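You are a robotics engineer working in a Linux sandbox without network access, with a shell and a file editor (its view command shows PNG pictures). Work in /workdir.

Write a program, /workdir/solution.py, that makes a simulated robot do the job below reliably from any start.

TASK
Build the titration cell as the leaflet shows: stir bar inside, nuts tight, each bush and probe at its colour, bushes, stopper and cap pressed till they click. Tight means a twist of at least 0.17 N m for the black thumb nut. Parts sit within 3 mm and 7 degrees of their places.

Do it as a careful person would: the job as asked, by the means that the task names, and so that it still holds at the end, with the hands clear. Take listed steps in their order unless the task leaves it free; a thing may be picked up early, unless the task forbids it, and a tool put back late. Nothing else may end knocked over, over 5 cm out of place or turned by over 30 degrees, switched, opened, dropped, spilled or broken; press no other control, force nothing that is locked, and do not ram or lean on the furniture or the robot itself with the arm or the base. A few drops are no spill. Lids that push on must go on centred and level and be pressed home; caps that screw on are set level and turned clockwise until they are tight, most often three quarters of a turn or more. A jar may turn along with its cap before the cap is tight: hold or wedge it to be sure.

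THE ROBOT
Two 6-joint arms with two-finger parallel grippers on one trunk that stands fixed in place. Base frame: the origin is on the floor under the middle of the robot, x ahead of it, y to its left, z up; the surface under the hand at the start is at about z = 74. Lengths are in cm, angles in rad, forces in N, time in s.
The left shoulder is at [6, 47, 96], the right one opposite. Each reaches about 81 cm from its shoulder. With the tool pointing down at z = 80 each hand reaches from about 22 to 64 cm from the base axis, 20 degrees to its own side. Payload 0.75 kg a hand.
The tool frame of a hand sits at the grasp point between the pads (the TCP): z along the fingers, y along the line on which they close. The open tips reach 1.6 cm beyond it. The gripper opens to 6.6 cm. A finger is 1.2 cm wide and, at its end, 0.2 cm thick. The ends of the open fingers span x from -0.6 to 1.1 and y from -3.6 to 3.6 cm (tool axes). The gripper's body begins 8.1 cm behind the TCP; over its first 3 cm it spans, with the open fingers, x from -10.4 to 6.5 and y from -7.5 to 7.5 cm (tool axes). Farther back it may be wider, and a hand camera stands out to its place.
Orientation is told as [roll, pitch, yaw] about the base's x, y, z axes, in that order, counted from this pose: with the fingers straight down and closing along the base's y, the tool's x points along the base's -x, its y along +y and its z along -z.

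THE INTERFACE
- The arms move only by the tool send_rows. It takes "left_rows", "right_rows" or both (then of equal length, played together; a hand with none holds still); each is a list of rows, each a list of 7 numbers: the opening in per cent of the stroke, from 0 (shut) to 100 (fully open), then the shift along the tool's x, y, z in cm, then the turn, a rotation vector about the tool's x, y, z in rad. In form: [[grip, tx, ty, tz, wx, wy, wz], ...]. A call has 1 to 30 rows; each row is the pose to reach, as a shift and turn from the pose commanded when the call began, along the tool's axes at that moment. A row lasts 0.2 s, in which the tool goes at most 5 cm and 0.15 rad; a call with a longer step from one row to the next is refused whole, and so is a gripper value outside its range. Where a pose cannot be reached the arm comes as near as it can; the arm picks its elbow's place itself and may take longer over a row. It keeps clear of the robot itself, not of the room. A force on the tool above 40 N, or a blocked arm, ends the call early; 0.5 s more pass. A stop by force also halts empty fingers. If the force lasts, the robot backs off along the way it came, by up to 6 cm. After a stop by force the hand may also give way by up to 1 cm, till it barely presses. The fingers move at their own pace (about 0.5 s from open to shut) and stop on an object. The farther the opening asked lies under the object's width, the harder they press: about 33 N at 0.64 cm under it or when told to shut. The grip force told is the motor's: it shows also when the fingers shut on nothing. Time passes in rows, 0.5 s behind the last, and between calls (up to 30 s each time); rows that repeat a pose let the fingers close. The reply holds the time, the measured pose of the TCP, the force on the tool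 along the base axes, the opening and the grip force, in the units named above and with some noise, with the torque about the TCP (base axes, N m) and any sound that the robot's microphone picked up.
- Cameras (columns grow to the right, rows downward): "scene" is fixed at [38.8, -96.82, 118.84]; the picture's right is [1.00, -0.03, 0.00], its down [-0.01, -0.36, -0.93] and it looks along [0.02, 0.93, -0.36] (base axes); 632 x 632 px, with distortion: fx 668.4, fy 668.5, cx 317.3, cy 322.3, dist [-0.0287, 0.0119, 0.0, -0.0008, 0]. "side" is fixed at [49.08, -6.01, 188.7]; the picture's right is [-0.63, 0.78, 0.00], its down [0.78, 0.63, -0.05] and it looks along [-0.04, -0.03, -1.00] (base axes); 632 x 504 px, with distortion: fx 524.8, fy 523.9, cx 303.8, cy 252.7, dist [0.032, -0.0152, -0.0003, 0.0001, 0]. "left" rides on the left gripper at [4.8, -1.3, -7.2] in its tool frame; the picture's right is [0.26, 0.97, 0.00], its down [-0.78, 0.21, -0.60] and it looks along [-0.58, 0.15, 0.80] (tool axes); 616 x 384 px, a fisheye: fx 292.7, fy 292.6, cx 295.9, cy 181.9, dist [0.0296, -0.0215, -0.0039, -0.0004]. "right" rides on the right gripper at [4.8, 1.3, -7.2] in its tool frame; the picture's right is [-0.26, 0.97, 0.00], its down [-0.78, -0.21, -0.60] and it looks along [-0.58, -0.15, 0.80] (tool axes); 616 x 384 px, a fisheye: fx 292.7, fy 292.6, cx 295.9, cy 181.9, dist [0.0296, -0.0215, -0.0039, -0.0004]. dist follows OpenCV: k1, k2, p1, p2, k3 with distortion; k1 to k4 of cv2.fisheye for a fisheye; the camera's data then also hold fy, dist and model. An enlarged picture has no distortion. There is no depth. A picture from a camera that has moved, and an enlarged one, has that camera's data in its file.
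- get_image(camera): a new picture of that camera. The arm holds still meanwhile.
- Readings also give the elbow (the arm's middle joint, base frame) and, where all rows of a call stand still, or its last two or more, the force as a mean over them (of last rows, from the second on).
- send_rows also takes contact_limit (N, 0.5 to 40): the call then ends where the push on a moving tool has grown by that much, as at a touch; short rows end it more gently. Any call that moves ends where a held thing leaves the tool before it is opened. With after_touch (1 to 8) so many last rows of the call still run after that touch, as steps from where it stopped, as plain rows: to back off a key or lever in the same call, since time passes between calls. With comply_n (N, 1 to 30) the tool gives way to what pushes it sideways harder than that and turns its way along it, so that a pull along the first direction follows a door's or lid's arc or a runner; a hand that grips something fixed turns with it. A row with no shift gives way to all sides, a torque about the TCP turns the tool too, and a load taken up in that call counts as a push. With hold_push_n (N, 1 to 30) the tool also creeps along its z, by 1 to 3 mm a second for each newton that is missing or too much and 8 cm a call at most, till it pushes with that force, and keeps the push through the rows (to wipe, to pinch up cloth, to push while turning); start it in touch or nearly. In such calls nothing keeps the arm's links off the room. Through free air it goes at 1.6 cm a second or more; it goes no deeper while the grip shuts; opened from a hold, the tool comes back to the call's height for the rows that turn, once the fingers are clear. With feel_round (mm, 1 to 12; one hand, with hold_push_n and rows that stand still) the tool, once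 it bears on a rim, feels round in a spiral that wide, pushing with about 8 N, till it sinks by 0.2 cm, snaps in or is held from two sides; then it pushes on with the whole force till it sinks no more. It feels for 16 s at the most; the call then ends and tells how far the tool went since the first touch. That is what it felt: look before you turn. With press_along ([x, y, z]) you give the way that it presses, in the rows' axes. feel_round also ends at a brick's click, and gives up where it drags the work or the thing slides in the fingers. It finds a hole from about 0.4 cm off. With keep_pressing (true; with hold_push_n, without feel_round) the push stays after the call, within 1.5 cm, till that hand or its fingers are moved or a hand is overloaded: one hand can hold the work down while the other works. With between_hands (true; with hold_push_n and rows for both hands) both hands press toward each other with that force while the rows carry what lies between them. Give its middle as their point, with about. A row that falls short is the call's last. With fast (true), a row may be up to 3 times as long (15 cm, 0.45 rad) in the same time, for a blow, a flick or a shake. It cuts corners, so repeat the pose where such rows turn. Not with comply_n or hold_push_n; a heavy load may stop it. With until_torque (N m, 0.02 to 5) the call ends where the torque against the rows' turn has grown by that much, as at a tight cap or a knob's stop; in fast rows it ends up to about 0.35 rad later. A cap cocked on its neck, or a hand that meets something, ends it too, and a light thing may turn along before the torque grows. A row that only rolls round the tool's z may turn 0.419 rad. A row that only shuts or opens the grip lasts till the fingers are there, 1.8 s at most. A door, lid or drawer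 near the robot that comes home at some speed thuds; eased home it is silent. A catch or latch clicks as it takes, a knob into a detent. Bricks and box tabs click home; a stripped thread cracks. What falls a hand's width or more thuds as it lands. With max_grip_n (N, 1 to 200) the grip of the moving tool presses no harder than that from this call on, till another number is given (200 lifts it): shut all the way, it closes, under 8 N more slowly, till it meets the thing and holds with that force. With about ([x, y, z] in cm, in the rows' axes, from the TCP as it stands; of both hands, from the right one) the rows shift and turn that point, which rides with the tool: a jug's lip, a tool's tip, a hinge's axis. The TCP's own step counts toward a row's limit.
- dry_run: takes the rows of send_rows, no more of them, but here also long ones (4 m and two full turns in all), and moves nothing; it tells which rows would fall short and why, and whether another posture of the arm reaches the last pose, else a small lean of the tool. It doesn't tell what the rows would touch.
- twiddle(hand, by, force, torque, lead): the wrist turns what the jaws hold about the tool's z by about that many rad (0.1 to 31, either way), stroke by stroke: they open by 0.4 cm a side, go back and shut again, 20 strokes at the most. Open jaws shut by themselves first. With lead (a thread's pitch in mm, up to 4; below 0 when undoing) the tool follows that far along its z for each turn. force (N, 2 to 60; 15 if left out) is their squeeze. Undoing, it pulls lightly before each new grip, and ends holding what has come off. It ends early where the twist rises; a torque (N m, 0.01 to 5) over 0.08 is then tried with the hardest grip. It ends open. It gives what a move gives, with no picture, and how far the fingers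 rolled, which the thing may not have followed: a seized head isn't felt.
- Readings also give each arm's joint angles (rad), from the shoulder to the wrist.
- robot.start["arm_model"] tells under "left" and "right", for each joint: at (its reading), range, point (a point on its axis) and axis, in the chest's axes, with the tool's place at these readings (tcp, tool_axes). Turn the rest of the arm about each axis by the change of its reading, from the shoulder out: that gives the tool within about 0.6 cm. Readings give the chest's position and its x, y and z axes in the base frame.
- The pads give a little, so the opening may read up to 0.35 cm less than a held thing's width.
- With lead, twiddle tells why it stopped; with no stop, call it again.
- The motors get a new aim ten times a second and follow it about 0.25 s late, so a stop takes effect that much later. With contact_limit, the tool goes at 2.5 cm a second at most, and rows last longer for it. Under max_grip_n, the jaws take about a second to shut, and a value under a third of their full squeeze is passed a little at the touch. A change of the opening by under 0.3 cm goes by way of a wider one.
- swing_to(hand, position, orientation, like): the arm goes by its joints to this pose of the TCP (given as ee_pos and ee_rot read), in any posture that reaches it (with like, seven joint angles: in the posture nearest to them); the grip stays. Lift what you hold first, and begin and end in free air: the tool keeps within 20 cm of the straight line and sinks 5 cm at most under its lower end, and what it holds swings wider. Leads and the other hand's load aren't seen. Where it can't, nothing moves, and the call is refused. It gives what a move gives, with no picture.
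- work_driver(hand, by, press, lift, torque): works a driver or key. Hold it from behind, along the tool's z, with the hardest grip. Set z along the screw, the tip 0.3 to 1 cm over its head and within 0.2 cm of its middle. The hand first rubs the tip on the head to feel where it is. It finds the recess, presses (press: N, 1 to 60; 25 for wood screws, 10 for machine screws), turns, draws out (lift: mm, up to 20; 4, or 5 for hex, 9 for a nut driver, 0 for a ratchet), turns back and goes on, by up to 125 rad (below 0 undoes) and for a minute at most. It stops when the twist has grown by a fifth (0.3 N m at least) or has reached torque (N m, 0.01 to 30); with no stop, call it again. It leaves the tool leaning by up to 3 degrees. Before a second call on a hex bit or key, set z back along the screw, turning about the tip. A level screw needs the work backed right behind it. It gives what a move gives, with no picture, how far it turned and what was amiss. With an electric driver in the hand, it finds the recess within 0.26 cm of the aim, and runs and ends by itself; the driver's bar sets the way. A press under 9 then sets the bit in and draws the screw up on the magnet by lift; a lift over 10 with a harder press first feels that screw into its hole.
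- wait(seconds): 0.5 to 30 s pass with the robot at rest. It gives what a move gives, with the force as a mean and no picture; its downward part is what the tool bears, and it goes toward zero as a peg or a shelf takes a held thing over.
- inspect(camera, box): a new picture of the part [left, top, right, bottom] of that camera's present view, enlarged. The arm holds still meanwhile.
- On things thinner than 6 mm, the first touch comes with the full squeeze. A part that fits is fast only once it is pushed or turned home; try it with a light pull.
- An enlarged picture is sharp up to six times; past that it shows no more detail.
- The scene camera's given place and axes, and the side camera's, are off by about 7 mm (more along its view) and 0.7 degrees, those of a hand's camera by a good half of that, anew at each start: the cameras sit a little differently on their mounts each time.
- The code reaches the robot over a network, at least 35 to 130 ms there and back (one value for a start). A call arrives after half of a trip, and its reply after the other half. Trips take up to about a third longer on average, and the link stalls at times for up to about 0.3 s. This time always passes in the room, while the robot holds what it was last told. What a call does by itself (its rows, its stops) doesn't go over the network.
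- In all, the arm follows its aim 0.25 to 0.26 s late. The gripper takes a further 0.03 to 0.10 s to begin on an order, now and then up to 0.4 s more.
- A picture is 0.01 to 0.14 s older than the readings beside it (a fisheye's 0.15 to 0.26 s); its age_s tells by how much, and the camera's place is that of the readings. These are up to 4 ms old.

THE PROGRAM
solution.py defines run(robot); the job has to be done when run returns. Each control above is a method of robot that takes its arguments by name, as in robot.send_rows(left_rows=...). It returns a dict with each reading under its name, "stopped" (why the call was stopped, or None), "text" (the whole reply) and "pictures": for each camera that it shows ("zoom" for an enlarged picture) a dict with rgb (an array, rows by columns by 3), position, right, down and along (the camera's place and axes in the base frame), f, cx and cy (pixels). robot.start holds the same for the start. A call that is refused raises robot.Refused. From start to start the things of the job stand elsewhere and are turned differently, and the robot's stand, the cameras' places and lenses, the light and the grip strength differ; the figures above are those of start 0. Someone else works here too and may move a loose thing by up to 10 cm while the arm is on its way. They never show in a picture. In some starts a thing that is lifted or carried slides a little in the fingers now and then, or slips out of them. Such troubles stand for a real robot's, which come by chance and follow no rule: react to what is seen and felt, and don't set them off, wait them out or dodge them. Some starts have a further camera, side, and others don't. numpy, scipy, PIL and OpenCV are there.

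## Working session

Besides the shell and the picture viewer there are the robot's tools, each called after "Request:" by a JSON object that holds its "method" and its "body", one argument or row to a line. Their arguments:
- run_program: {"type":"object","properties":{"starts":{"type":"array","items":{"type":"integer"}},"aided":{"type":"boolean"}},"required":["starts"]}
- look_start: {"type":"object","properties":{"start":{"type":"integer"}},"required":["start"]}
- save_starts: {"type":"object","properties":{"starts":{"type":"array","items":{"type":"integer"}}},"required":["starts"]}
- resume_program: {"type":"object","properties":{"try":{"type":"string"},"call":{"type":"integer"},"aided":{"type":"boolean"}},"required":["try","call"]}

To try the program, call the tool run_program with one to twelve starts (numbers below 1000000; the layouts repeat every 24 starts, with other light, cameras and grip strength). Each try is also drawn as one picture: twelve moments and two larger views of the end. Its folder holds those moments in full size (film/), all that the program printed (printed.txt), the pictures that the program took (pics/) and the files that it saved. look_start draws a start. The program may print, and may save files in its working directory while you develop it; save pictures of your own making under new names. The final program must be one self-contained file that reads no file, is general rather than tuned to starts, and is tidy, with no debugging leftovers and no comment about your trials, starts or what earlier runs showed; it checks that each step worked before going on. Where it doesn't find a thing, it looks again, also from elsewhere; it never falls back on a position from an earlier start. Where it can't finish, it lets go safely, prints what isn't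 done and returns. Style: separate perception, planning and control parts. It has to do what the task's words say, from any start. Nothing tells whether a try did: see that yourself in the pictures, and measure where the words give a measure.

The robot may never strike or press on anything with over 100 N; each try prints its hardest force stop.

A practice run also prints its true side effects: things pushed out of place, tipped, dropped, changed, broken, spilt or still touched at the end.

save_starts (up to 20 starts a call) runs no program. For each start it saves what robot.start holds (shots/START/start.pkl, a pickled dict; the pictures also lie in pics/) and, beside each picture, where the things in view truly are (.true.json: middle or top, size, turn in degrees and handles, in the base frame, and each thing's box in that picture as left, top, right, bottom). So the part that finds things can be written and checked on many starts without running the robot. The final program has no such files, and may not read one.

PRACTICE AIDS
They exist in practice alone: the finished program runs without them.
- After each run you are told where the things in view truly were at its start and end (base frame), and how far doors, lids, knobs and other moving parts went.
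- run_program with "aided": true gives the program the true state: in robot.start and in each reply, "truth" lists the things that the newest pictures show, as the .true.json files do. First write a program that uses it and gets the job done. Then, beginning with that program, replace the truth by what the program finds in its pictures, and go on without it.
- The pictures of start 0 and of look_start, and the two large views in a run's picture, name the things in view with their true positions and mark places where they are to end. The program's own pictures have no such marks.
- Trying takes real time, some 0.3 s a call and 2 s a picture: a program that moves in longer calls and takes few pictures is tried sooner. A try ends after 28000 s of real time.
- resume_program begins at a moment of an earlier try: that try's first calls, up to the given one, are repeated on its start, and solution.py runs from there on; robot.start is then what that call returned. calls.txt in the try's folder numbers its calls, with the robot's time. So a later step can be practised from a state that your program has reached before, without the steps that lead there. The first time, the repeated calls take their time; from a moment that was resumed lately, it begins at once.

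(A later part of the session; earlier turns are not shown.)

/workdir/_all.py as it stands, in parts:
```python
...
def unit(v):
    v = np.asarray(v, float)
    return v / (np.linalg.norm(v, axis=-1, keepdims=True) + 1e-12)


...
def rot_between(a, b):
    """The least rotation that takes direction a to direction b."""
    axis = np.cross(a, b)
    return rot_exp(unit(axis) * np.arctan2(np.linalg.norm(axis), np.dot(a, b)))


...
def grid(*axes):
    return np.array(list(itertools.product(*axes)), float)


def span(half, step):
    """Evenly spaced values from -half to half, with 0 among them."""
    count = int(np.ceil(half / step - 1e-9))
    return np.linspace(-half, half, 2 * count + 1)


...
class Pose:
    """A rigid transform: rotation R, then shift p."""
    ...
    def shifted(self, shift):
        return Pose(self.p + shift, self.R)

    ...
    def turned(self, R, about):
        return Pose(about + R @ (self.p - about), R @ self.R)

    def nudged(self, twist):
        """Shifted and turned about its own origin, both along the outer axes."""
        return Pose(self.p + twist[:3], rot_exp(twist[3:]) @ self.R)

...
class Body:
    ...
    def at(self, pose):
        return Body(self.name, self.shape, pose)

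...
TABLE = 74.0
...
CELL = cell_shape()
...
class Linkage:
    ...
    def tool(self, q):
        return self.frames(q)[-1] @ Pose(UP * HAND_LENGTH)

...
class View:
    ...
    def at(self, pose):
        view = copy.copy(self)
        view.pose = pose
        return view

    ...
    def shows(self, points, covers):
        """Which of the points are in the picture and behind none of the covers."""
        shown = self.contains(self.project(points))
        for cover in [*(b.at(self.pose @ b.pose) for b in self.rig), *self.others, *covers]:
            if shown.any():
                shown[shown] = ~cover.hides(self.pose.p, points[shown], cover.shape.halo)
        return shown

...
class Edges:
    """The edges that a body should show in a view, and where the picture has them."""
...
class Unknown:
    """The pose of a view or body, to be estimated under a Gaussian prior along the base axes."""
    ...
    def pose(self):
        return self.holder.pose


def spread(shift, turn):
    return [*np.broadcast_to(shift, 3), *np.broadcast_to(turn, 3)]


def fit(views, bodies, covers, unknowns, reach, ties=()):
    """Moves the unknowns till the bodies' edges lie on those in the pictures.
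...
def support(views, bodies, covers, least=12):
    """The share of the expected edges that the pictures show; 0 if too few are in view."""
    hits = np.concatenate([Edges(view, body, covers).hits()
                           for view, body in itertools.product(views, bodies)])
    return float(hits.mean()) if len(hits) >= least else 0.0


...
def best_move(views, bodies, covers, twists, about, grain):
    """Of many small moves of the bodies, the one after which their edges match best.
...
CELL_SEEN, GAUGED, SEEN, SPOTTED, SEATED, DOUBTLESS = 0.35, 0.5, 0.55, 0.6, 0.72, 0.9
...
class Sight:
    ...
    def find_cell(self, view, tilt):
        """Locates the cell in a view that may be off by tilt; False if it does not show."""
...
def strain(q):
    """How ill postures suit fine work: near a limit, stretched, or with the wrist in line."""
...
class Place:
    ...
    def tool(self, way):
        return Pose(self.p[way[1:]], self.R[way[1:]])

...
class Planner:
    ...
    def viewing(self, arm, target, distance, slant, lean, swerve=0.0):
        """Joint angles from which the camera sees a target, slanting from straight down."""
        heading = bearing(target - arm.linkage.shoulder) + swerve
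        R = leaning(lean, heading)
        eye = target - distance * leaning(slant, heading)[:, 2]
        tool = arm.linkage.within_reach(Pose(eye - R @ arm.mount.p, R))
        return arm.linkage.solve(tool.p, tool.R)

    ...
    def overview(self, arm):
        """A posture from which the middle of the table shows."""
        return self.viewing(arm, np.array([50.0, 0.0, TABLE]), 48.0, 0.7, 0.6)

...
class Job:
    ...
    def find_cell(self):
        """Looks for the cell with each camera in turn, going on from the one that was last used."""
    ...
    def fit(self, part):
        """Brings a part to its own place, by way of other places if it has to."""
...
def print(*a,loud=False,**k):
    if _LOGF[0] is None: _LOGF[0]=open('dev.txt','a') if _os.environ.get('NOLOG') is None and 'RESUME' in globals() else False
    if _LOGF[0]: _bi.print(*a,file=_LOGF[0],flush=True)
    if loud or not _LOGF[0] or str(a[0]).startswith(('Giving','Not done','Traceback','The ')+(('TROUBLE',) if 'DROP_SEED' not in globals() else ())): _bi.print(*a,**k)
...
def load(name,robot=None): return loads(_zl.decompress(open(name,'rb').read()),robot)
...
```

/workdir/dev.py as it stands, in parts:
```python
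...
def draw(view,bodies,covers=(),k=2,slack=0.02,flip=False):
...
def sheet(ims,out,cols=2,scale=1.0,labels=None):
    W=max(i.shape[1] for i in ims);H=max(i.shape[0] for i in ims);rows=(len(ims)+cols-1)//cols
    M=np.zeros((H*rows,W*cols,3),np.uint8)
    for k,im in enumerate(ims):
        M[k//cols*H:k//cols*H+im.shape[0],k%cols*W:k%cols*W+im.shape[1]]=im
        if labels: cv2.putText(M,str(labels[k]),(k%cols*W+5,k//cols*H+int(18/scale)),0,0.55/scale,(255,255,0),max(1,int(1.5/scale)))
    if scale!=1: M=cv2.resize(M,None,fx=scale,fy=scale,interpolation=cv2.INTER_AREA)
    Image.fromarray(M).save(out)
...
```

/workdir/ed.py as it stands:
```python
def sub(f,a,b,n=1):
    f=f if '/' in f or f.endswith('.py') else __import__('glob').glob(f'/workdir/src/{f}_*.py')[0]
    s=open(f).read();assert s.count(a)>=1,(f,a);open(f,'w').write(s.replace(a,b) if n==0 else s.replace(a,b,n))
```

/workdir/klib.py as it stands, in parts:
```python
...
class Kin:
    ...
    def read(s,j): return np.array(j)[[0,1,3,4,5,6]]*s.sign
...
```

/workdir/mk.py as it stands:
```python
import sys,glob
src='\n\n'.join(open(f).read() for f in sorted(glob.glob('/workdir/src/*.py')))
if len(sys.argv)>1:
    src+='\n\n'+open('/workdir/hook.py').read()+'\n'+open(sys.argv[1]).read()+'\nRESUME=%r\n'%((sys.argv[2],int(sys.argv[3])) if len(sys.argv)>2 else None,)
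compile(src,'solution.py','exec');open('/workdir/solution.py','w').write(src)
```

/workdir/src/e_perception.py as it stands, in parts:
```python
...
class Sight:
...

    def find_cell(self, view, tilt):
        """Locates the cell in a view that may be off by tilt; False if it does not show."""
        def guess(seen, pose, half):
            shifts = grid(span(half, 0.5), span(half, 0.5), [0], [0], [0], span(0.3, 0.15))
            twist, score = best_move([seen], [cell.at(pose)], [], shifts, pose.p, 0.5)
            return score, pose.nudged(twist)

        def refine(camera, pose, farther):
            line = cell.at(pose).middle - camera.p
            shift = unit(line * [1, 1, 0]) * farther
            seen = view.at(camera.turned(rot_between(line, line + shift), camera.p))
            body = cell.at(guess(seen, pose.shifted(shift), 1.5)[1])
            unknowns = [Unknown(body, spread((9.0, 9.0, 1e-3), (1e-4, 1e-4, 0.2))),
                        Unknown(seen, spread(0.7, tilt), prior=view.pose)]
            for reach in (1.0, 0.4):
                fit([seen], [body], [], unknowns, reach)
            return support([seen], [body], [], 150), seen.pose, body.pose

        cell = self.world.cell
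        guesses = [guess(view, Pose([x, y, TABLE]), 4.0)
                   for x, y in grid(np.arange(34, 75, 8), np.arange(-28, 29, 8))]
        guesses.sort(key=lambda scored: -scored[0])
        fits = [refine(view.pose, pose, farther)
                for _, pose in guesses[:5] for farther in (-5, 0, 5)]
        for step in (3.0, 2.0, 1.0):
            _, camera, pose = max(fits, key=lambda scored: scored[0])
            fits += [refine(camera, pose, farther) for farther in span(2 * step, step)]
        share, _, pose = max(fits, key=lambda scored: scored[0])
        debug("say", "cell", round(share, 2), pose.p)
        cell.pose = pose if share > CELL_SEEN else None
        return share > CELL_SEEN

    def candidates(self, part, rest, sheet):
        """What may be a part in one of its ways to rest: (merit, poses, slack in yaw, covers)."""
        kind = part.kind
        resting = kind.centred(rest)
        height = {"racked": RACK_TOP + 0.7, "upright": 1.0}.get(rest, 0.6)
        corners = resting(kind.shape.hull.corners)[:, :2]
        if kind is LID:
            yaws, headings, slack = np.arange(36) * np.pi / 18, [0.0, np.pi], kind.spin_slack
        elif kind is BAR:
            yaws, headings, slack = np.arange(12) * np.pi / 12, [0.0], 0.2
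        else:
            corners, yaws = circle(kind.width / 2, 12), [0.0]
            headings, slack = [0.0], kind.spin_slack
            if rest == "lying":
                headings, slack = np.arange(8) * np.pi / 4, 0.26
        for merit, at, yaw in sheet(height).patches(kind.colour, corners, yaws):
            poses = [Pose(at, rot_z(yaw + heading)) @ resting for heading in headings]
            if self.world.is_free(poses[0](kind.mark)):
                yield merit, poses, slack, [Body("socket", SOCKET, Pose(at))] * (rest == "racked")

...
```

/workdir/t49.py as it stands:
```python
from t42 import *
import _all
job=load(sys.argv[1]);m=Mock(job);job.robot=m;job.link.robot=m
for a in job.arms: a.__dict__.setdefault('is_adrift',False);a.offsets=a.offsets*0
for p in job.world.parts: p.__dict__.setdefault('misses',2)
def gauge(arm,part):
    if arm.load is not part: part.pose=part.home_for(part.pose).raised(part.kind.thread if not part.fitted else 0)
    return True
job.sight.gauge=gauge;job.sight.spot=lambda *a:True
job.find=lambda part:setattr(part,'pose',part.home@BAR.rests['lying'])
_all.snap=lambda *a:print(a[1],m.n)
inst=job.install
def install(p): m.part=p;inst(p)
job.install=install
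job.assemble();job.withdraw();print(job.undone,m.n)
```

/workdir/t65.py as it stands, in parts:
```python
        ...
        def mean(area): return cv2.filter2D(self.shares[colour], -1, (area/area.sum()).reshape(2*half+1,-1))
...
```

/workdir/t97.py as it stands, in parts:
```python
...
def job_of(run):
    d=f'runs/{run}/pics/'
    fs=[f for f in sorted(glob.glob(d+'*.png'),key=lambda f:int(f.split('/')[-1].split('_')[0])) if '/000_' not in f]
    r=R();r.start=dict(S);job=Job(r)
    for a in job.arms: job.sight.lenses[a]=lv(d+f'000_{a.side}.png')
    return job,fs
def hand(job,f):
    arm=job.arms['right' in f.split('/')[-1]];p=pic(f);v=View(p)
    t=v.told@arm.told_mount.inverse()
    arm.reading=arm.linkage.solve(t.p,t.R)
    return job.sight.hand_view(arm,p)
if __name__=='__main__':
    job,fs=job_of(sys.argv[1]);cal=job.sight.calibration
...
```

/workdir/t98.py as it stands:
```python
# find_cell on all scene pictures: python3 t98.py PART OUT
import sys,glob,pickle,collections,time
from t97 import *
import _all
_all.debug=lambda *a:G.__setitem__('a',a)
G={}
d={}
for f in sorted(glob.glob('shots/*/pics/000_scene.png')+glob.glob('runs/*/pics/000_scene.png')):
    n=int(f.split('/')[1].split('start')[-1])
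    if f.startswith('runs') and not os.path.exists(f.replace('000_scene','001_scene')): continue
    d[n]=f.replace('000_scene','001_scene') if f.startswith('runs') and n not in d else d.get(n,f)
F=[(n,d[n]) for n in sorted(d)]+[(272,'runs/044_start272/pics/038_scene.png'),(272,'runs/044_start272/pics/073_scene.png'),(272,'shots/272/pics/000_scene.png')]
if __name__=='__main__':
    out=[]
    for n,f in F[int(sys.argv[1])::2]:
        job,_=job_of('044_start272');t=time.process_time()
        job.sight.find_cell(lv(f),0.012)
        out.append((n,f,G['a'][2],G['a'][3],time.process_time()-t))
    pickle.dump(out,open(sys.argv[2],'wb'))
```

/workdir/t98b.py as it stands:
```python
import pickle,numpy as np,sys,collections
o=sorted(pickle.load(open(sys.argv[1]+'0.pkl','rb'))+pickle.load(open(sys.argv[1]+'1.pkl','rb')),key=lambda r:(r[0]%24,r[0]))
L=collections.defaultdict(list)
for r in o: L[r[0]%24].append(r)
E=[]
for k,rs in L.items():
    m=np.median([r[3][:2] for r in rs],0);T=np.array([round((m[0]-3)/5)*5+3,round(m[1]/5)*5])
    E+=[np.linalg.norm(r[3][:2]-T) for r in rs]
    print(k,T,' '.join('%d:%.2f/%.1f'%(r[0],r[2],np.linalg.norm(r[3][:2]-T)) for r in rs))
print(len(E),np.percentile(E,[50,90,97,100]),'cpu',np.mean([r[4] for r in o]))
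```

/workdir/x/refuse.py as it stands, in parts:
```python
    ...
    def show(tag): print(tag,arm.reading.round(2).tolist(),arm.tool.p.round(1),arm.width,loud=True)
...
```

View /workdir/v/a.png

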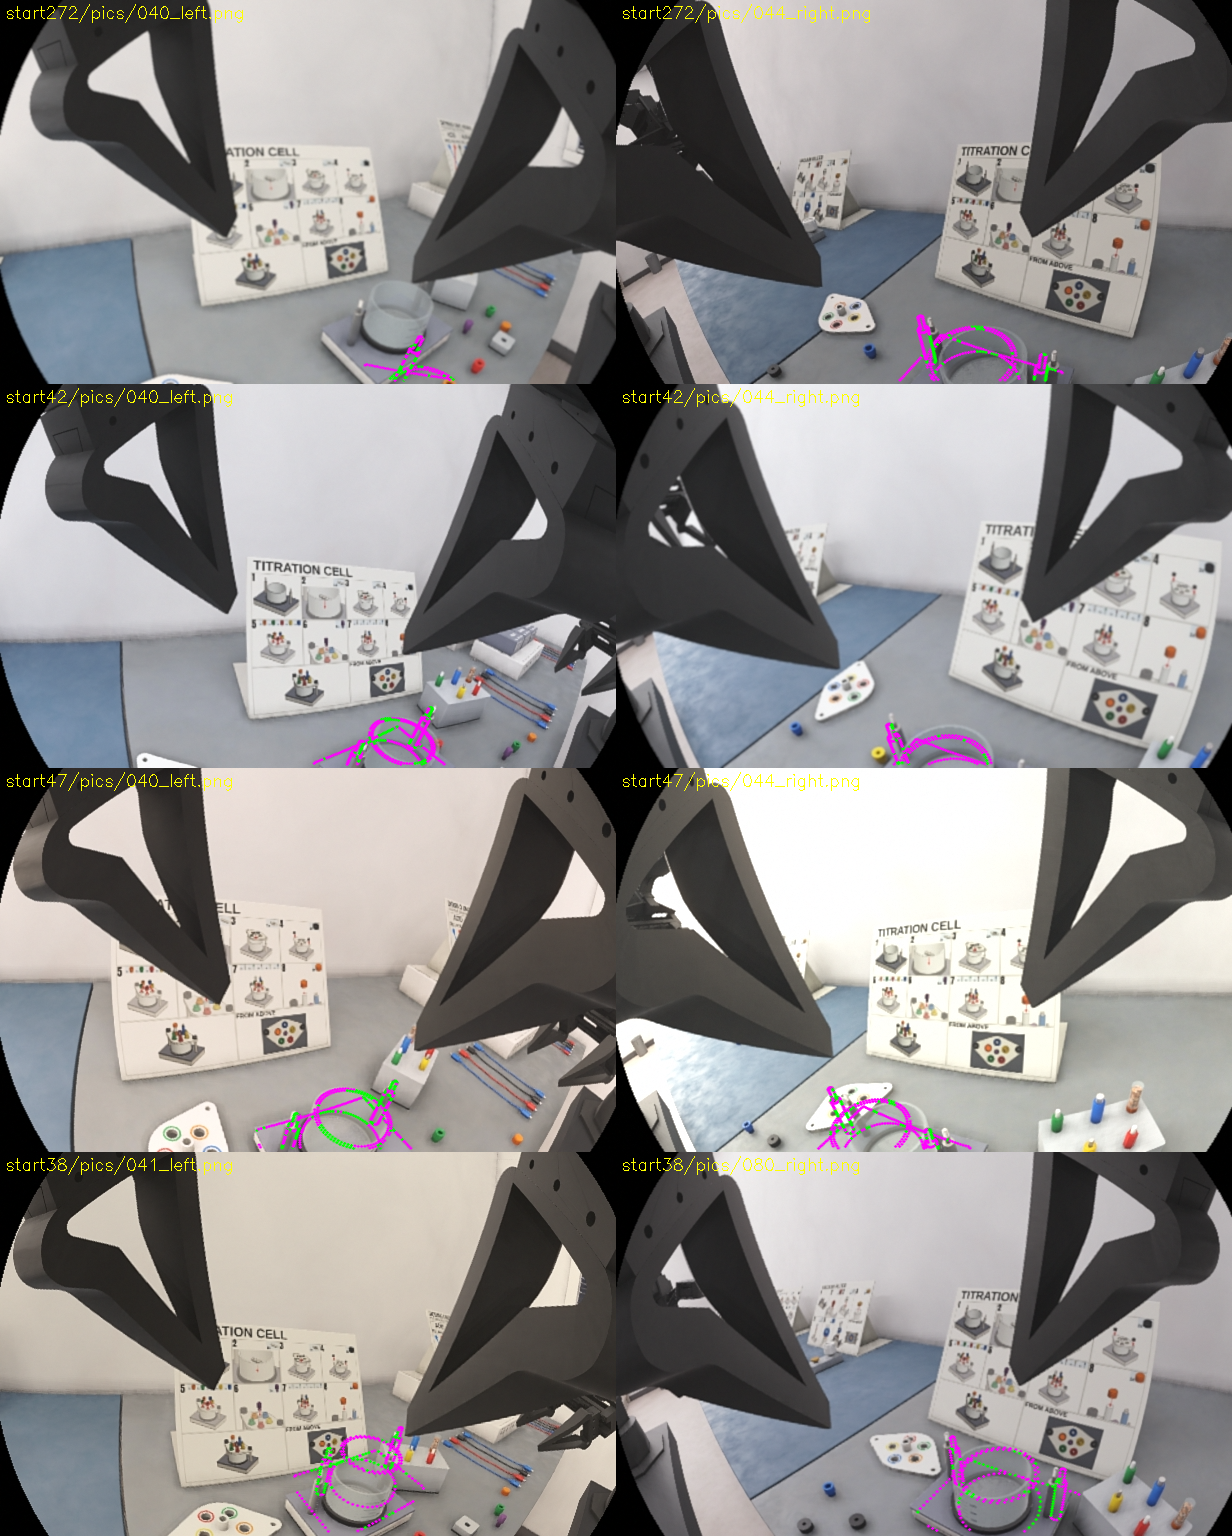

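```bash
cd /workdir; python3 - <<'E'
from ed import sub
sub('f','''self.viewing(arm, np.array([50.0, 0.0, TABLE]), 48.0, 0.7, 0.6)''','''self.viewing(arm, np.array([50.0, 0.0, TABLE]), 48.0, 0.7, 0.3)''')
sub('e','''CELL_SEEN, GAUGED, SEEN, SPOTTED, SEATED, DOUBTLESS = 0.35, 0.5, 0.55, 0.6, 0.72, 0.9''','''GAUGED, SEEN, SPOTTED, SEATED, DOUBTLESS = 0.5, 0.55, 0.6, 0.72, 0.9''')
sub('e','''        cell.pose = pose if share > CELL_SEEN else None
        return share > CELL_SEEN''','''        cell.pose = pose if share > GAUGED else None
        return share > GAUGED''')
E
cat > x/lookout2.py <<'E'
def main(job):
    global debug
    debug=lambda *a:print(*a[1:],loud=True) if a[0]=='say' else None
    for k in range(3):
        job.world.cell.pose=None;job.find_cell()
E
python3 - <<'E'
from t97 import *
job,_=job_of('044_start272')
for a in job.arms:
    q=job.planner.overview(a);print(q,a.linkage.tool(q).p,strain(q))
E
python3 mk.py x/lookout2.py
```

```text
[-0.78 -0.05  1.68 -0.01  1.21  0.04] [ 34.52  18.52 105.27] 0.00020922244584971103
[ 0.78 -0.05  1.69  0.01  1.21 -0.04] [ 34.38 -18.58 105.23] 0.00019230199116493038
```

Request:
{"method": "run_program", "body": {
  "starts": [25,39,42,47],
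  "aided": true
}}

```text
start 25: the program ran to its end; ended at 15 s after 7 calls; force stops 0; side effects: none; picture: runs/047_start25/film.png
truly, at the start (base frame, cm): long stir bar middle [40.1, 7.7, 74.5], turned -5.0 degrees; cell lid middle [62.0, 27.3, 75.5], turned -108.0 degrees; blue electrode middle [66.1, -21.7, 79.8], turned -65.0 degrees; yellow temperature probe middle [60.5, -21.5, 79.4], turned -65.0 degrees; red dosing tip middle [62.6, -26.1, 79.6], turned -65.0 degrees; green gas frit middle [64.0, -17.2, 79.4], turned -65.0 degrees; orange drying tube middle [68.2, -26.2, 81.3], turned -65.0 degrees; black thumb nut middle [46.0, 22.6, 74.7], turned 32.0 degrees; black thumb nut middle [40.5, 17.8, 74.7], turned -144.0 degrees; blue port bush middle [40.1, 24.0, 75.1], turned 85.0 degrees; yellow port bush middle [47.7, -0.4, 75.1], turned -121.0 degrees; red port bush middle [41.2, -16.3, 75.1], turned 69.0 degrees; green port bush middle [46.1, -32.3, 75.1], turned 150.0 degrees; orange port bush middle [46.3, 12.5, 75.1], turned 7.0 degrees; orange drying tube cap middle [40.3, -33.6, 74.6], turned -70.0 degrees; purple stopper middle [39.8, -7.9, 75.5], turned -158.0 degrees
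truly, at the end (base frame, cm): long stir bar middle [40.1, 7.7, 74.5], turned -5.0 degrees; cell lid middle [62.0, 27.3, 75.5], turned -108.0 degrees; blue electrode middle [66.1, -21.7, 79.8], turned -65.0 degrees; yellow temperature probe middle [60.5, -21.5, 79.4], turned -65.0 degrees; red dosing tip middle [62.6, -26.1, 79.6], turned -65.0 degrees; green gas frit middle [64.0, -17.2, 79.4], turned -65.0 degrees; orange drying tube middle [68.2, -26.2, 81.3], turned -65.0 degrees; black thumb nut middle [46.0, 22.6, 74.7], turned 32.0 degrees; black thumb nut middle [40.5, 17.8, 74.7], turned -144.0 degrees; blue port bush middle [40.1, 24.0, 75.1], turned 85.0 degrees; yellow port bush middle [47.7, -0.4, 75.1], turned -121.0 degrees; red port bush middle [41.2, -16.3, 75.1], turned 69.0 degrees; green port bush middle [46.1, -32.3, 75.1], turned 150.0 degrees; orange port bush middle [46.3, 12.5, 75.1], turned 7.0 degrees; orange drying tube cap middle [40.3, -33.6, 74.6], turned -70.0 degrees; purple stopper middle [39.8, -7.9, 75.5], turned -158.0 degrees
cell 0.9 [58.2  -4.87 74.  ]
cell 0.71 [58.07 -4.94 74.  ]
cell 0.78 [58.09 -5.57 74.  ]
end 7 t=36 06:48:34

start 39: the program ran to its end; ended at 20 s after 8 calls; force stops 0; side effects: none; picture: runs/047_start39/film.png
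truly, at the start (base frame, cm): long stir bar middle [29.9, 24.1, 74.5], turned -106.0 degrees; cell lid middle [54.3, 36.6, 75.5], turned 107.0 degrees; blue electrode middle [59.3, -9.1, 79.8], turned -114.0 degrees; yellow temperature probe middle [55.7, -4.8, 79.4], turned -114.0 degrees; red dosing tip middle [53.7, -9.3, 79.6], turned -114.0 degrees; green gas frit middle [61.3, -4.5, 79.4], turned -114.0 degrees; orange drying tube middle [57.3, -13.6, 81.3], turned -114.0 degrees; black thumb nut middle [27.5, 40.2, 74.7], turned 49.0 degrees; black thumb nut middle [29.6, 32.7, 74.7], turned -34.0 degrees; blue port bush middle [50.6, 22.4, 75.1], turned -87.0 degrees; yellow port bush middle [37.8, 28.7, 75.1], turned 76.0 degrees; red port bush middle [46.3, -5.4, 75.1], turned -15.0 degrees; green port bush middle [54.2, -29.7, 75.1], turned 41.0 degrees; orange port bush middle [31.9, 12.3, 75.1], turned 23.0 degrees; orange drying tube cap middle [39.5, -19.8, 74.6], turned 74.0 degrees; purple stopper middle [36.4, -2.6, 75.5], turned -84.0 degrees
truly, at the end (base frame, cm): long stir bar middle [29.9, 24.1, 74.5], turned -106.0 degrees; cell lid middle [54.3, 36.6, 75.5], turned 107.0 degrees; blue electrode middle [59.3, -9.1, 79.8], turned -114.0 degrees; yellow temperature probe middle [55.7, -4.8, 79.4], turned -114.0 degrees; red dosing tip middle [53.7, -9.3, 79.6], turned -114.0 degrees; green gas frit middle [61.3, -4.5, 79.4], turned -114.0 degrees; orange drying tube middle [57.3, -13.6, 81.3], turned -114.0 degrees; black thumb nut middle [27.5, 40.2, 74.7], turned 49.0 degrees; black thumb nut middle [29.6, 32.7, 74.7], turned -34.0 degrees; blue port bush middle [50.6, 22.4, 75.1], turned -87.0 degrees; yellow port bush middle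 [37.8, 28.7, 75.1], turned 76.0 degrees; red port bush middle [46.3, -5.4, 75.1], turned -15.0 degrees; green port bush middle [54.2, -29.7, 75.1], turned 41.0 degrees; orange port bush middle [31.9, 12.3, 75.1], turned 23.0 degrees; orange drying tube cap middle [39.5, -19.8, 74.6], turned 74.0 degrees; purple stopper middle [36.4, -2.6, 75.5], turned -84.0 degrees
cell 0.71 [49.09 11.51 74.  ]
cell 0.42 [81.13 16.51 74.  ]
cell 0.75 [47.56 10.19 74.  ]
cell 0.7 [49.07 11.5  74.  ]
end 8 t=47 06:48:36

start 42: the program ran to its end; ended at 20 s after 8 calls; force stops 0; side effects: none; picture: runs/047_start42/film.png
truly, at the start (base frame, cm): long stir bar middle [29.5, -7.5, 74.5], turned -95.0 degrees; cell lid middle [52.7, 19.6, 75.5], turned 17.0 degrees; blue electrode middle [50.4, -37.9, 79.8], turned -109.0 degrees; yellow temperature probe middle [46.5, -33.9, 79.4], turned -109.0 degrees; red dosing tip middle [44.9, -38.7, 79.6], turned -109.0 degrees; green gas frit middle [52.1, -33.2, 79.4], turned -109.0 degrees; orange drying tube middle [48.8, -42.7, 81.3], turned -109.0 degrees; black thumb nut middle [26.0, 13.9, 74.7], turned 164.0 degrees; black thumb nut middle [29.4, 4.8, 74.7], turned 104.0 degrees; blue port bush middle [39.5, 19.6, 75.1], turned 163.0 degrees; yellow port bush middle [43.6, 2.8, 75.1], turned 7.0 degrees; red port bush middle [42.8, -23.4, 75.1], turned 98.0 degrees; green port bush middle [30.1, -38.6, 75.1], turned 110.0 degrees; orange port bush middle [29.1, -2.3, 75.1], turned -176.0 degrees; orange drying tube cap middle [27.9, -46.9, 74.6], turned 134.0 degrees; purple stopper middle [30.7, -34.1, 75.5], turned 121.0 degrees
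truly, at the end (base frame, cm): long stir bar middle [29.5, -7.5, 74.5], turned -95.0 degrees; cell lid middle [52.7, 19.6, 75.5], turned 17.0 degrees; blue electrode middle [50.4, -37.9, 79.8], turned -109.0 degrees; yellow temperature probe middle [46.5, -33.9, 79.4], turned -109.0 degrees; red dosing tip middle [44.9, -38.7, 79.6], turned -109.0 degrees; green gas frit middle [52.1, -33.2, 79.4], turned -109.0 degrees; orange drying tube middle [48.8, -42.7, 81.3], turned -109.0 degrees; black thumb nut middle [26.0, 13.9, 74.7], turned 164.0 degrees; black thumb nut middle [29.4, 4.8, 74.7], turned 104.0 degrees; blue port bush middle [39.5, 19.6, 75.1], turned 163.0 degrees; yellow port bush middle [43.6, 2.8, 75.1], turned 7.0 degrees; red port bush middle [42.8, -23.4, 75.1], turned 98.0 degrees; green port bush middle [30.1, -38.6, 75.1], turned 110.0 degrees; orange port bush middle [29.1, -2.3, 75.1], turned -176.0 degrees; orange drying tube cap middle [27.9, -46.9, 74.6], turned 134.0 degrees; purple stopper middle [30.7, -34.1, 75.5], turned 121.0 degrees
cell 0.73 [ 42.68 -10.86  74.  ]
cell 0.61 [42.5  -8.67 74.  ]
cell 0.27 [44.33 13.76 74.  ]
cell 0.75 [ 42.72 -10.75  74.  ]
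end 8 t=46 06:48:36

start 47: the program ran to its end; ended at 40 s after 15 calls; force stops 0; side effects: none; picture: runs/047_start47/film.png
truly, at the start (base frame, cm): long stir bar middle [28.2, 23.0, 74.5], turned 69.0 degrees; cell lid middle [49.6, 18.9, 75.5], turned 155.0 degrees; blue electrode middle [53.7, -22.6, 79.8], turned -64.0 degrees; yellow temperature probe middle [48.2, -22.5, 79.4], turned -64.0 degrees; red dosing tip middle [50.3, -27.0, 79.6], turned -64.0 degrees; green gas frit middle [51.6, -18.1, 79.4], turned -64.0 degrees; orange drying tube middle [55.9, -27.1, 81.3], turned -64.0 degrees; black thumb nut middle [23.7, 28.9, 74.7], turned 55.0 degrees; black thumb nut middle [34.7, 24.9, 74.7], turned 167.0 degrees; blue port bush middle [32.9, 33.2, 75.1], turned -131.0 degrees; yellow port bush middle [32.2, 11.1, 75.1], turned -148.0 degrees; red port bush middle [33.1, -7.8, 75.1], turned 128.0 degrees; green port bush middle [36.9, -18.6, 75.1], turned 163.0 degrees; orange port bush middle [26.1, 8.2, 75.1], turned 111.0 degrees; orange drying tube cap middle [25.0, -34.9, 74.6], turned 73.0 degrees; purple stopper middle [31.9, -12.2, 75.5], turned -140.0 degrees
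truly, at the end (base frame, cm): long stir bar middle [28.2, 23.0, 74.5], turned 69.0 degrees; cell lid middle [49.6, 18.9, 75.5], turned 155.0 degrees; blue electrode middle [53.7, -22.6, 79.8], turned -64.0 degrees; yellow temperature probe middle [48.2, -22.5, 79.4], turned -64.0 degrees; red dosing tip middle [50.3, -27.0, 79.6], turned -64.0 degrees; green gas frit middle [51.6, -18.1, 79.4], turned -64.0 degrees; orange drying tube middle [55.9, -27.1, 81.3], turned -64.0 degrees; black thumb nut middle [23.7, 28.9, 74.7], turned 55.0 degrees; black thumb nut middle [34.7, 24.9, 74.7], turned 167.0 degrees; blue port bush middle [32.9, 33.2, 75.1], turned -131.0 degrees; yellow port bush middle [32.2, 11.1, 75.1], turned -148.0 degrees; red port bush middle [33.1, -7.8, 75.1], turned 128.0 degrees; green port bush middle [36.9, -18.6, 75.1], turned 163.0 degrees; orange port bush middle [26.1, 8.2, 75.1], turned 111.0 degrees; orange drying tube cap middle [25.0, -34.9, 74.6], turned 73.0 degrees; purple stopper middle [31.9, -12.2, 75.5], turned -140.0 degrees
cell 0.87 [41.92  0.75 74.  ]
cell 0.47 [72.43 17.64 74.  ]
cell 0.41 [42.76 20.26 74.  ]
cell 0.87 [41.92  0.72 74.  ]
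cell 0.48 [67.02 17.41 74.  ]
cell 0.37 [43.39 18.91 74.  ]
cell 0.87 [41.85  0.68 74.  ]
end 15 t=74 06:48:34
```

```bash
cd /workdir; cat > t101.py <<'E'
from t97 import *
import _all
ims=[];lab=[]
for run,T in (('047_start25',(58,-5)),('047_start39',(48,10)),('047_start42',(43,-10)),('047_start47',(43,0))):
    job,fs=job_of(run)
    for f in [f for f in fs if 'scene' not in f][:2]:
        v=hand(job,f);job.world.cell.pose=Pose([*T,74.0])
        ims.append(draw(v,[job.world.cell],k=1,flip=True));lab.append(f[9:])
sheet(ims,'v/a.png',2,1.0,lab)
E
python3 t101.py
```

```text
(no output)
```

View /workdir/v/a.png

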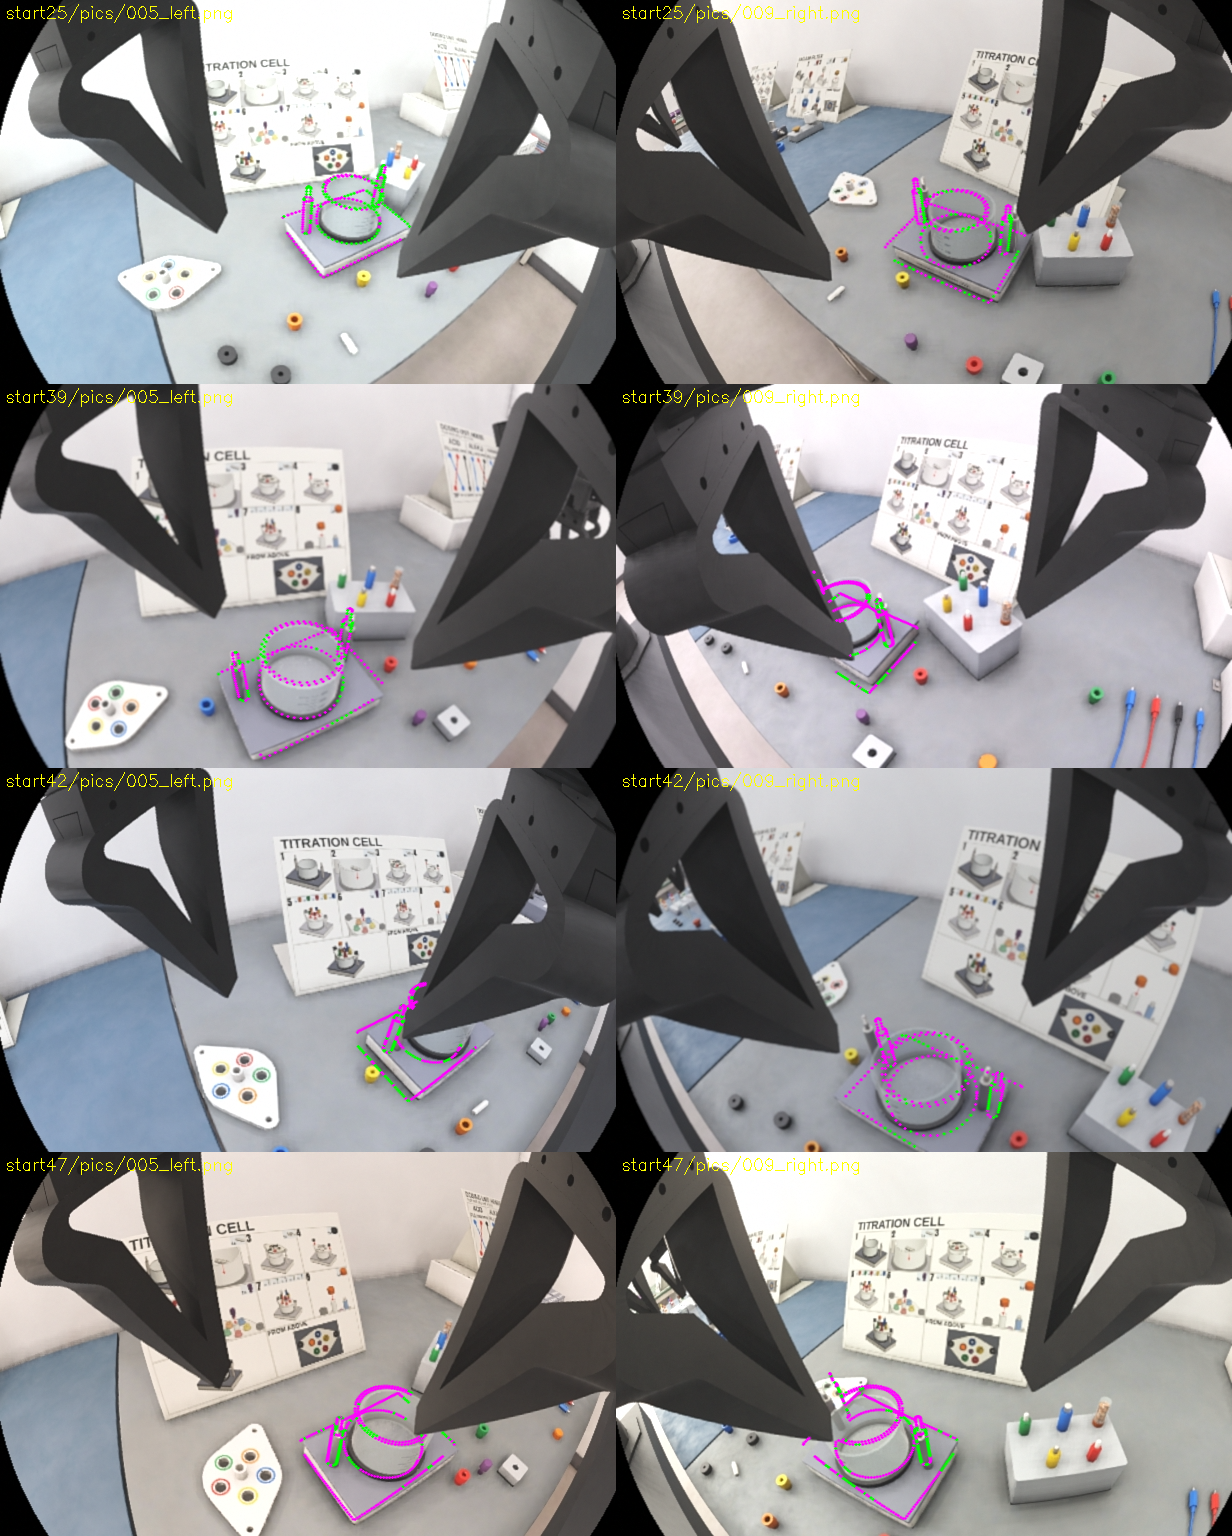

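```bash
cd /workdir; cat > t102.py <<'E'
from t97 import *
import _all
CASES=[]
for run,T in (('047_start25',(58,-5)),('047_start39',(48,10)),('047_start42',(43,-10)),('047_start47',(43,0))):
    job,fs=job_of(run)
    CASES+=[(job,f,T) for f in [f for f in fs if 'scene' not in f][:2]]
if __name__=='__main__':
  for job,f,T in CASES:
    view=hand(job,f);cell=job.world.cell
    def guess(seen, pose, half):
        shifts = grid(span(half, 0.5), span(half, 0.5), [0], [0], [0], span(0.3, 0.15))
        twist, score = best_move([seen], [cell.at(pose)], [], shifts, pose.p, 0.5)
        return score, pose.nudged(twist)
    guesses = [guess(view, Pose([x, y, TABLE]), 4.0) for x, y in grid(np.arange(34, 75, 8), np.arange(-28, 29, 8))]
    guesses.sort(key=lambda scored: -scored[0])
    print(f[9:],' '.join('%s%.2f/%d'%('*'*int(np.linalg.norm(p.p[:2]-T)<3),s,len(Edges(view,cell.at(p),[],9999))) for s,p in guesses[:14]))
E
python3 t102.py
```

```text
start25/pics/005_left.png 0.27/255 0.23/192 0.21/44 0.19/4 *0.15/601 0.11/194 0.10/275 0.09/309 0.08/386 0.07/471 0.06/248 0.06/252 0.06/341 0.06/602
start25/pics/009_right.png 0.24/87 0.17/133 0.17/204 *0.14/592 0.11/55 0.11/127 0.10/193 0.10/15 0.09/552 0.09/1 0.08/176 0.08/102 0.08/316 0.08/8
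start39/pics/005_left.png 0.16/31 0.14/218 0.13/25 0.13/39 0.12/366 *0.11/572 0.11/88 0.09/171 0.08/17 0.08/309 0.08/484 0.08/391 0.07/319 0.07/383
start39/pics/009_right.png 0.39/96 0.37/228 *0.23/347 0.22/251 0.22/289 *0.18/434 0.15/320 0.11/255 0.11/250 0.09/362 0.09/351 0.07/566 0.07/231 *0.07/389
start42/pics/005_left.png 0.35/92 *0.32/242 0.31/98 0.21/62 0.15/187 0.14/172 0.11/344 0.10/43 0.10/281 0.09/228 0.08/303 0.08/293 0.08/487 0.08/541
start42/pics/009_right.png 0.16/12 0.14/26 0.13/386 0.12/123 *0.09/555 0.08/353 0.08/169 0.08/13 0.08/542 0.08/500 0.07/201 0.07/229 0.06/359 0.06/163
start47/pics/005_left.png 0.29/249 0.25/336 0.21/31 0.15/33 0.14/264 0.14/235 0.13/64 0.13/347 0.11/58 0.10/91 0.10/331 *0.09/434 *0.09/438 0.08/532
start47/pics/009_right.png 0.21/218 0.18/132 0.14/29 0.11/113 0.08/461 0.08/72 0.07/272 0.07/54 0.06/279 0.06/114 0.06/346 0.06/449 0.05/262 0.05/559
```

```bash
cd /workdir; python3 - <<'E'
from ed import sub
sub('e','''        guesses.sort(key=lambda scored: -scored[0])
        fits''','''        guesses.sort(key=lambda scored: -scored[0] * view.shows(scored[1](CELL.skin), []).mean() ** 3)
        fits''')
E
cat > t103.py <<'E'
from t102 import *
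import _all
G={}
_all.debug=lambda *a:G.__setitem__('a',a)
for run,T in (('046_start272',(48,-10)),('046_start42',(43,-10)),('046_start47',(43,0))):
    job,fs=job_of(run);CASES+=[(job,f,T) for f in fs[10:12]]
for run,T in (('044_start264',(48,0)),('044_start265',(58,-5)),('044_start266',(53,-5)),('044_start270',(48,-10)),('044_start269',(58,0)),('044_start274',(48,-10))):
    job,fs=job_of(run);CASES+=[(job,fs[k],T) for k in (9,18)]
for job,f,T in CASES[int(sys.argv[1])::2]:
    job.sight.find_cell(hand(job,f),0.05);print(f[9:],G['a'][2],'%.1f'%np.linalg.norm(G['a'][3][:2]-T))
E
python3 -c "import dev"; (python3 t103.py 0 >a0.log & python3 t103.py 1 >a1.log; wait); paste a0.log a1.log
```

```text
start25/pics/005_left.png 0.73 0.4	start25/pics/009_right.png 0.78 0.5
start39/pics/005_left.png 0.8 0.5	start39/pics/009_right.png 0.67 1.3
start42/pics/005_left.png 0.38 28.0	start42/pics/009_right.png 0.86 1.2
start47/pics/005_left.png 0.81 1.0	start47/pics/009_right.png 0.83 2.0
start272/pics/040_left.png 0.65 0.4	start272/pics/044_right.png 0.4 33.0
start42/pics/040_left.png 0.31 36.6	start42/pics/044_right.png 0.35 33.0
start47/pics/040_left.png 0.36 30.2	start47/pics/044_right.png 0.42 32.7
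start264/pics/036_left.png 0.81 0.9	start264/pics/070_right.png 0.81 2.3
start265/pics/036_left.png 0.75 0.7	start265/pics/069_right.png 0.82 0.3
start266/pics/036_left.png 0.76 0.5	start266/pics/070_right.png 0.81 0.2
start270/pics/035_left.png 0.76 1.9	start270/pics/069_right.png 0.8 0.3
start269/pics/036_left.png 0.81 2.4	start269/pics/068_right.png 0.8 1.2
start274/pics/035_left.png 0.81 0.8	start274/pics/069_right.png 0.77 1.2
```

```bash
cd /workdir; python3 - <<'E'
from ed import sub
import re
s=open('src/e_perception.py').read()
a=s.index('    def find_cell(self, view, tilt):');b=s.index('    def candidates(self')
new='''    def find_cell(self, view, tilt):
        """Locates the cell in a view that may be off by tilt; False if it does not show."""
        def guess(seen, pose, half):
            shifts = grid(span(half, 0.5), span(half, 0.5), [0], [0], [0], span(0.3, 0.15))
            twist, score = best_move([seen], [cell.at(pose)], [], shifts, pose.p, 0.5)
            pose = pose.nudged(twist)
            return score * seen.shows(pose(CELL.skin), []).mean() ** 3, pose

        def refine(camera, pose, farther):
            line = cell.at(pose).middle - camera.p
            shift = unit(line * [1, 1, 0]) * farther
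            seen = view.at(camera.turned(rot_between(line, line + shift), camera.p))
            body = cell.at(guess(seen, pose.shifted(shift), 1.5)[1])
            unknowns = [Unknown(body, spread((9.0, 9.0, 1e-3), (1e-4, 1e-4, 0.2))),
                        Unknown(seen, spread(0.7, tilt), prior=view.pose)]
            for reach in (1.0, 0.4):
                fit([seen], [body], [], unknowns, reach)
            return support([seen], [body], [], 150), seen.pose, body.pose

        cell = self.world.cell
        guesses = [guess(view, Pose([x, y, TABLE]), 4.0)
                   for x, y in grid(np.arange(34, 75, 8), np.arange(-28, 29, 8))]
        guesses.sort(key=lambda scored: -scored[0])
        fits = [refine(view.pose, pose, farther)
                for _, pose in guesses[:5] for farther in (-5, 0, 5)]
        for step in (3.0, 2.0, 1.0):
            _, camera, pose = max(fits, key=lambda scored: scored[0])
            fits += [refine(camera, pose, farther) for farther in span(2 * step, step)]
        share, _, pose = max(fits, key=lambda scored: scored[0])
        debug("say", "cell", round(share, 2), pose.p)
        cell.pose = pose if share > GAUGED else None
        return share > GAUGED

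'''
open('src/e_perception.py','w').write(s[:a]+new+s[b:])
E
export OMP_NUM_THREADS=1; python3 -c "import dev"; (python3 t98.py 0 fc0.pkl & python3 t98.py 1 fc1.pkl; wait); python3 t98b.py fc | tail -1; python3 - <<'E'
import pickle,numpy as np
a={r[1]:r for k in '01' for r in pickle.load(open(f'fb{k}.pkl','rb'))};b={r[1]:r for k in '01' for r in pickle.load(open(f'fc{k}.pkl','rb'))}
print(max(np.abs(a[k][3]-b[k][3]).max() for k in a),sorted(r[2] for r in b.values())[:6])
E
python3 mkfinal.py
```

```text
93 [1.11877294 1.78456319 2.19114722 3.09821104] cpu 5.469884171655915
0.0 [0.62, 0.63, 0.64, 0.69, 0.69, 0.71]
once: []
never read: ['_']
idle in settle ['trim', 'trim']
2596 lines; {100: 0, 105: 0, 110: 0}
```

```bash
cd /workdir; python3 t49.py runs/027_start10/state_0059.bin 2>&1 | tail -3; python3 mkfinal.py >/dev/null; cp solution.py bak/solution_final_048.py; rm -rf bak/src_048; cp -r src bak/src_048; grep -c debug solution.py
```

```text
  at [0. 0. 0. 0. 0.] True -1
cap 1547
{'blue bush': 'was not heard to click', 'orange bush': 'was not heard to click', 'green bush': 'was not heard to click', 'red bush': 'was not heard to click', 'yellow bush': 'was not heard to click', 'stopper': 'was not heard to click', 'cap': 'was not heard to click'} 1550
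0
```

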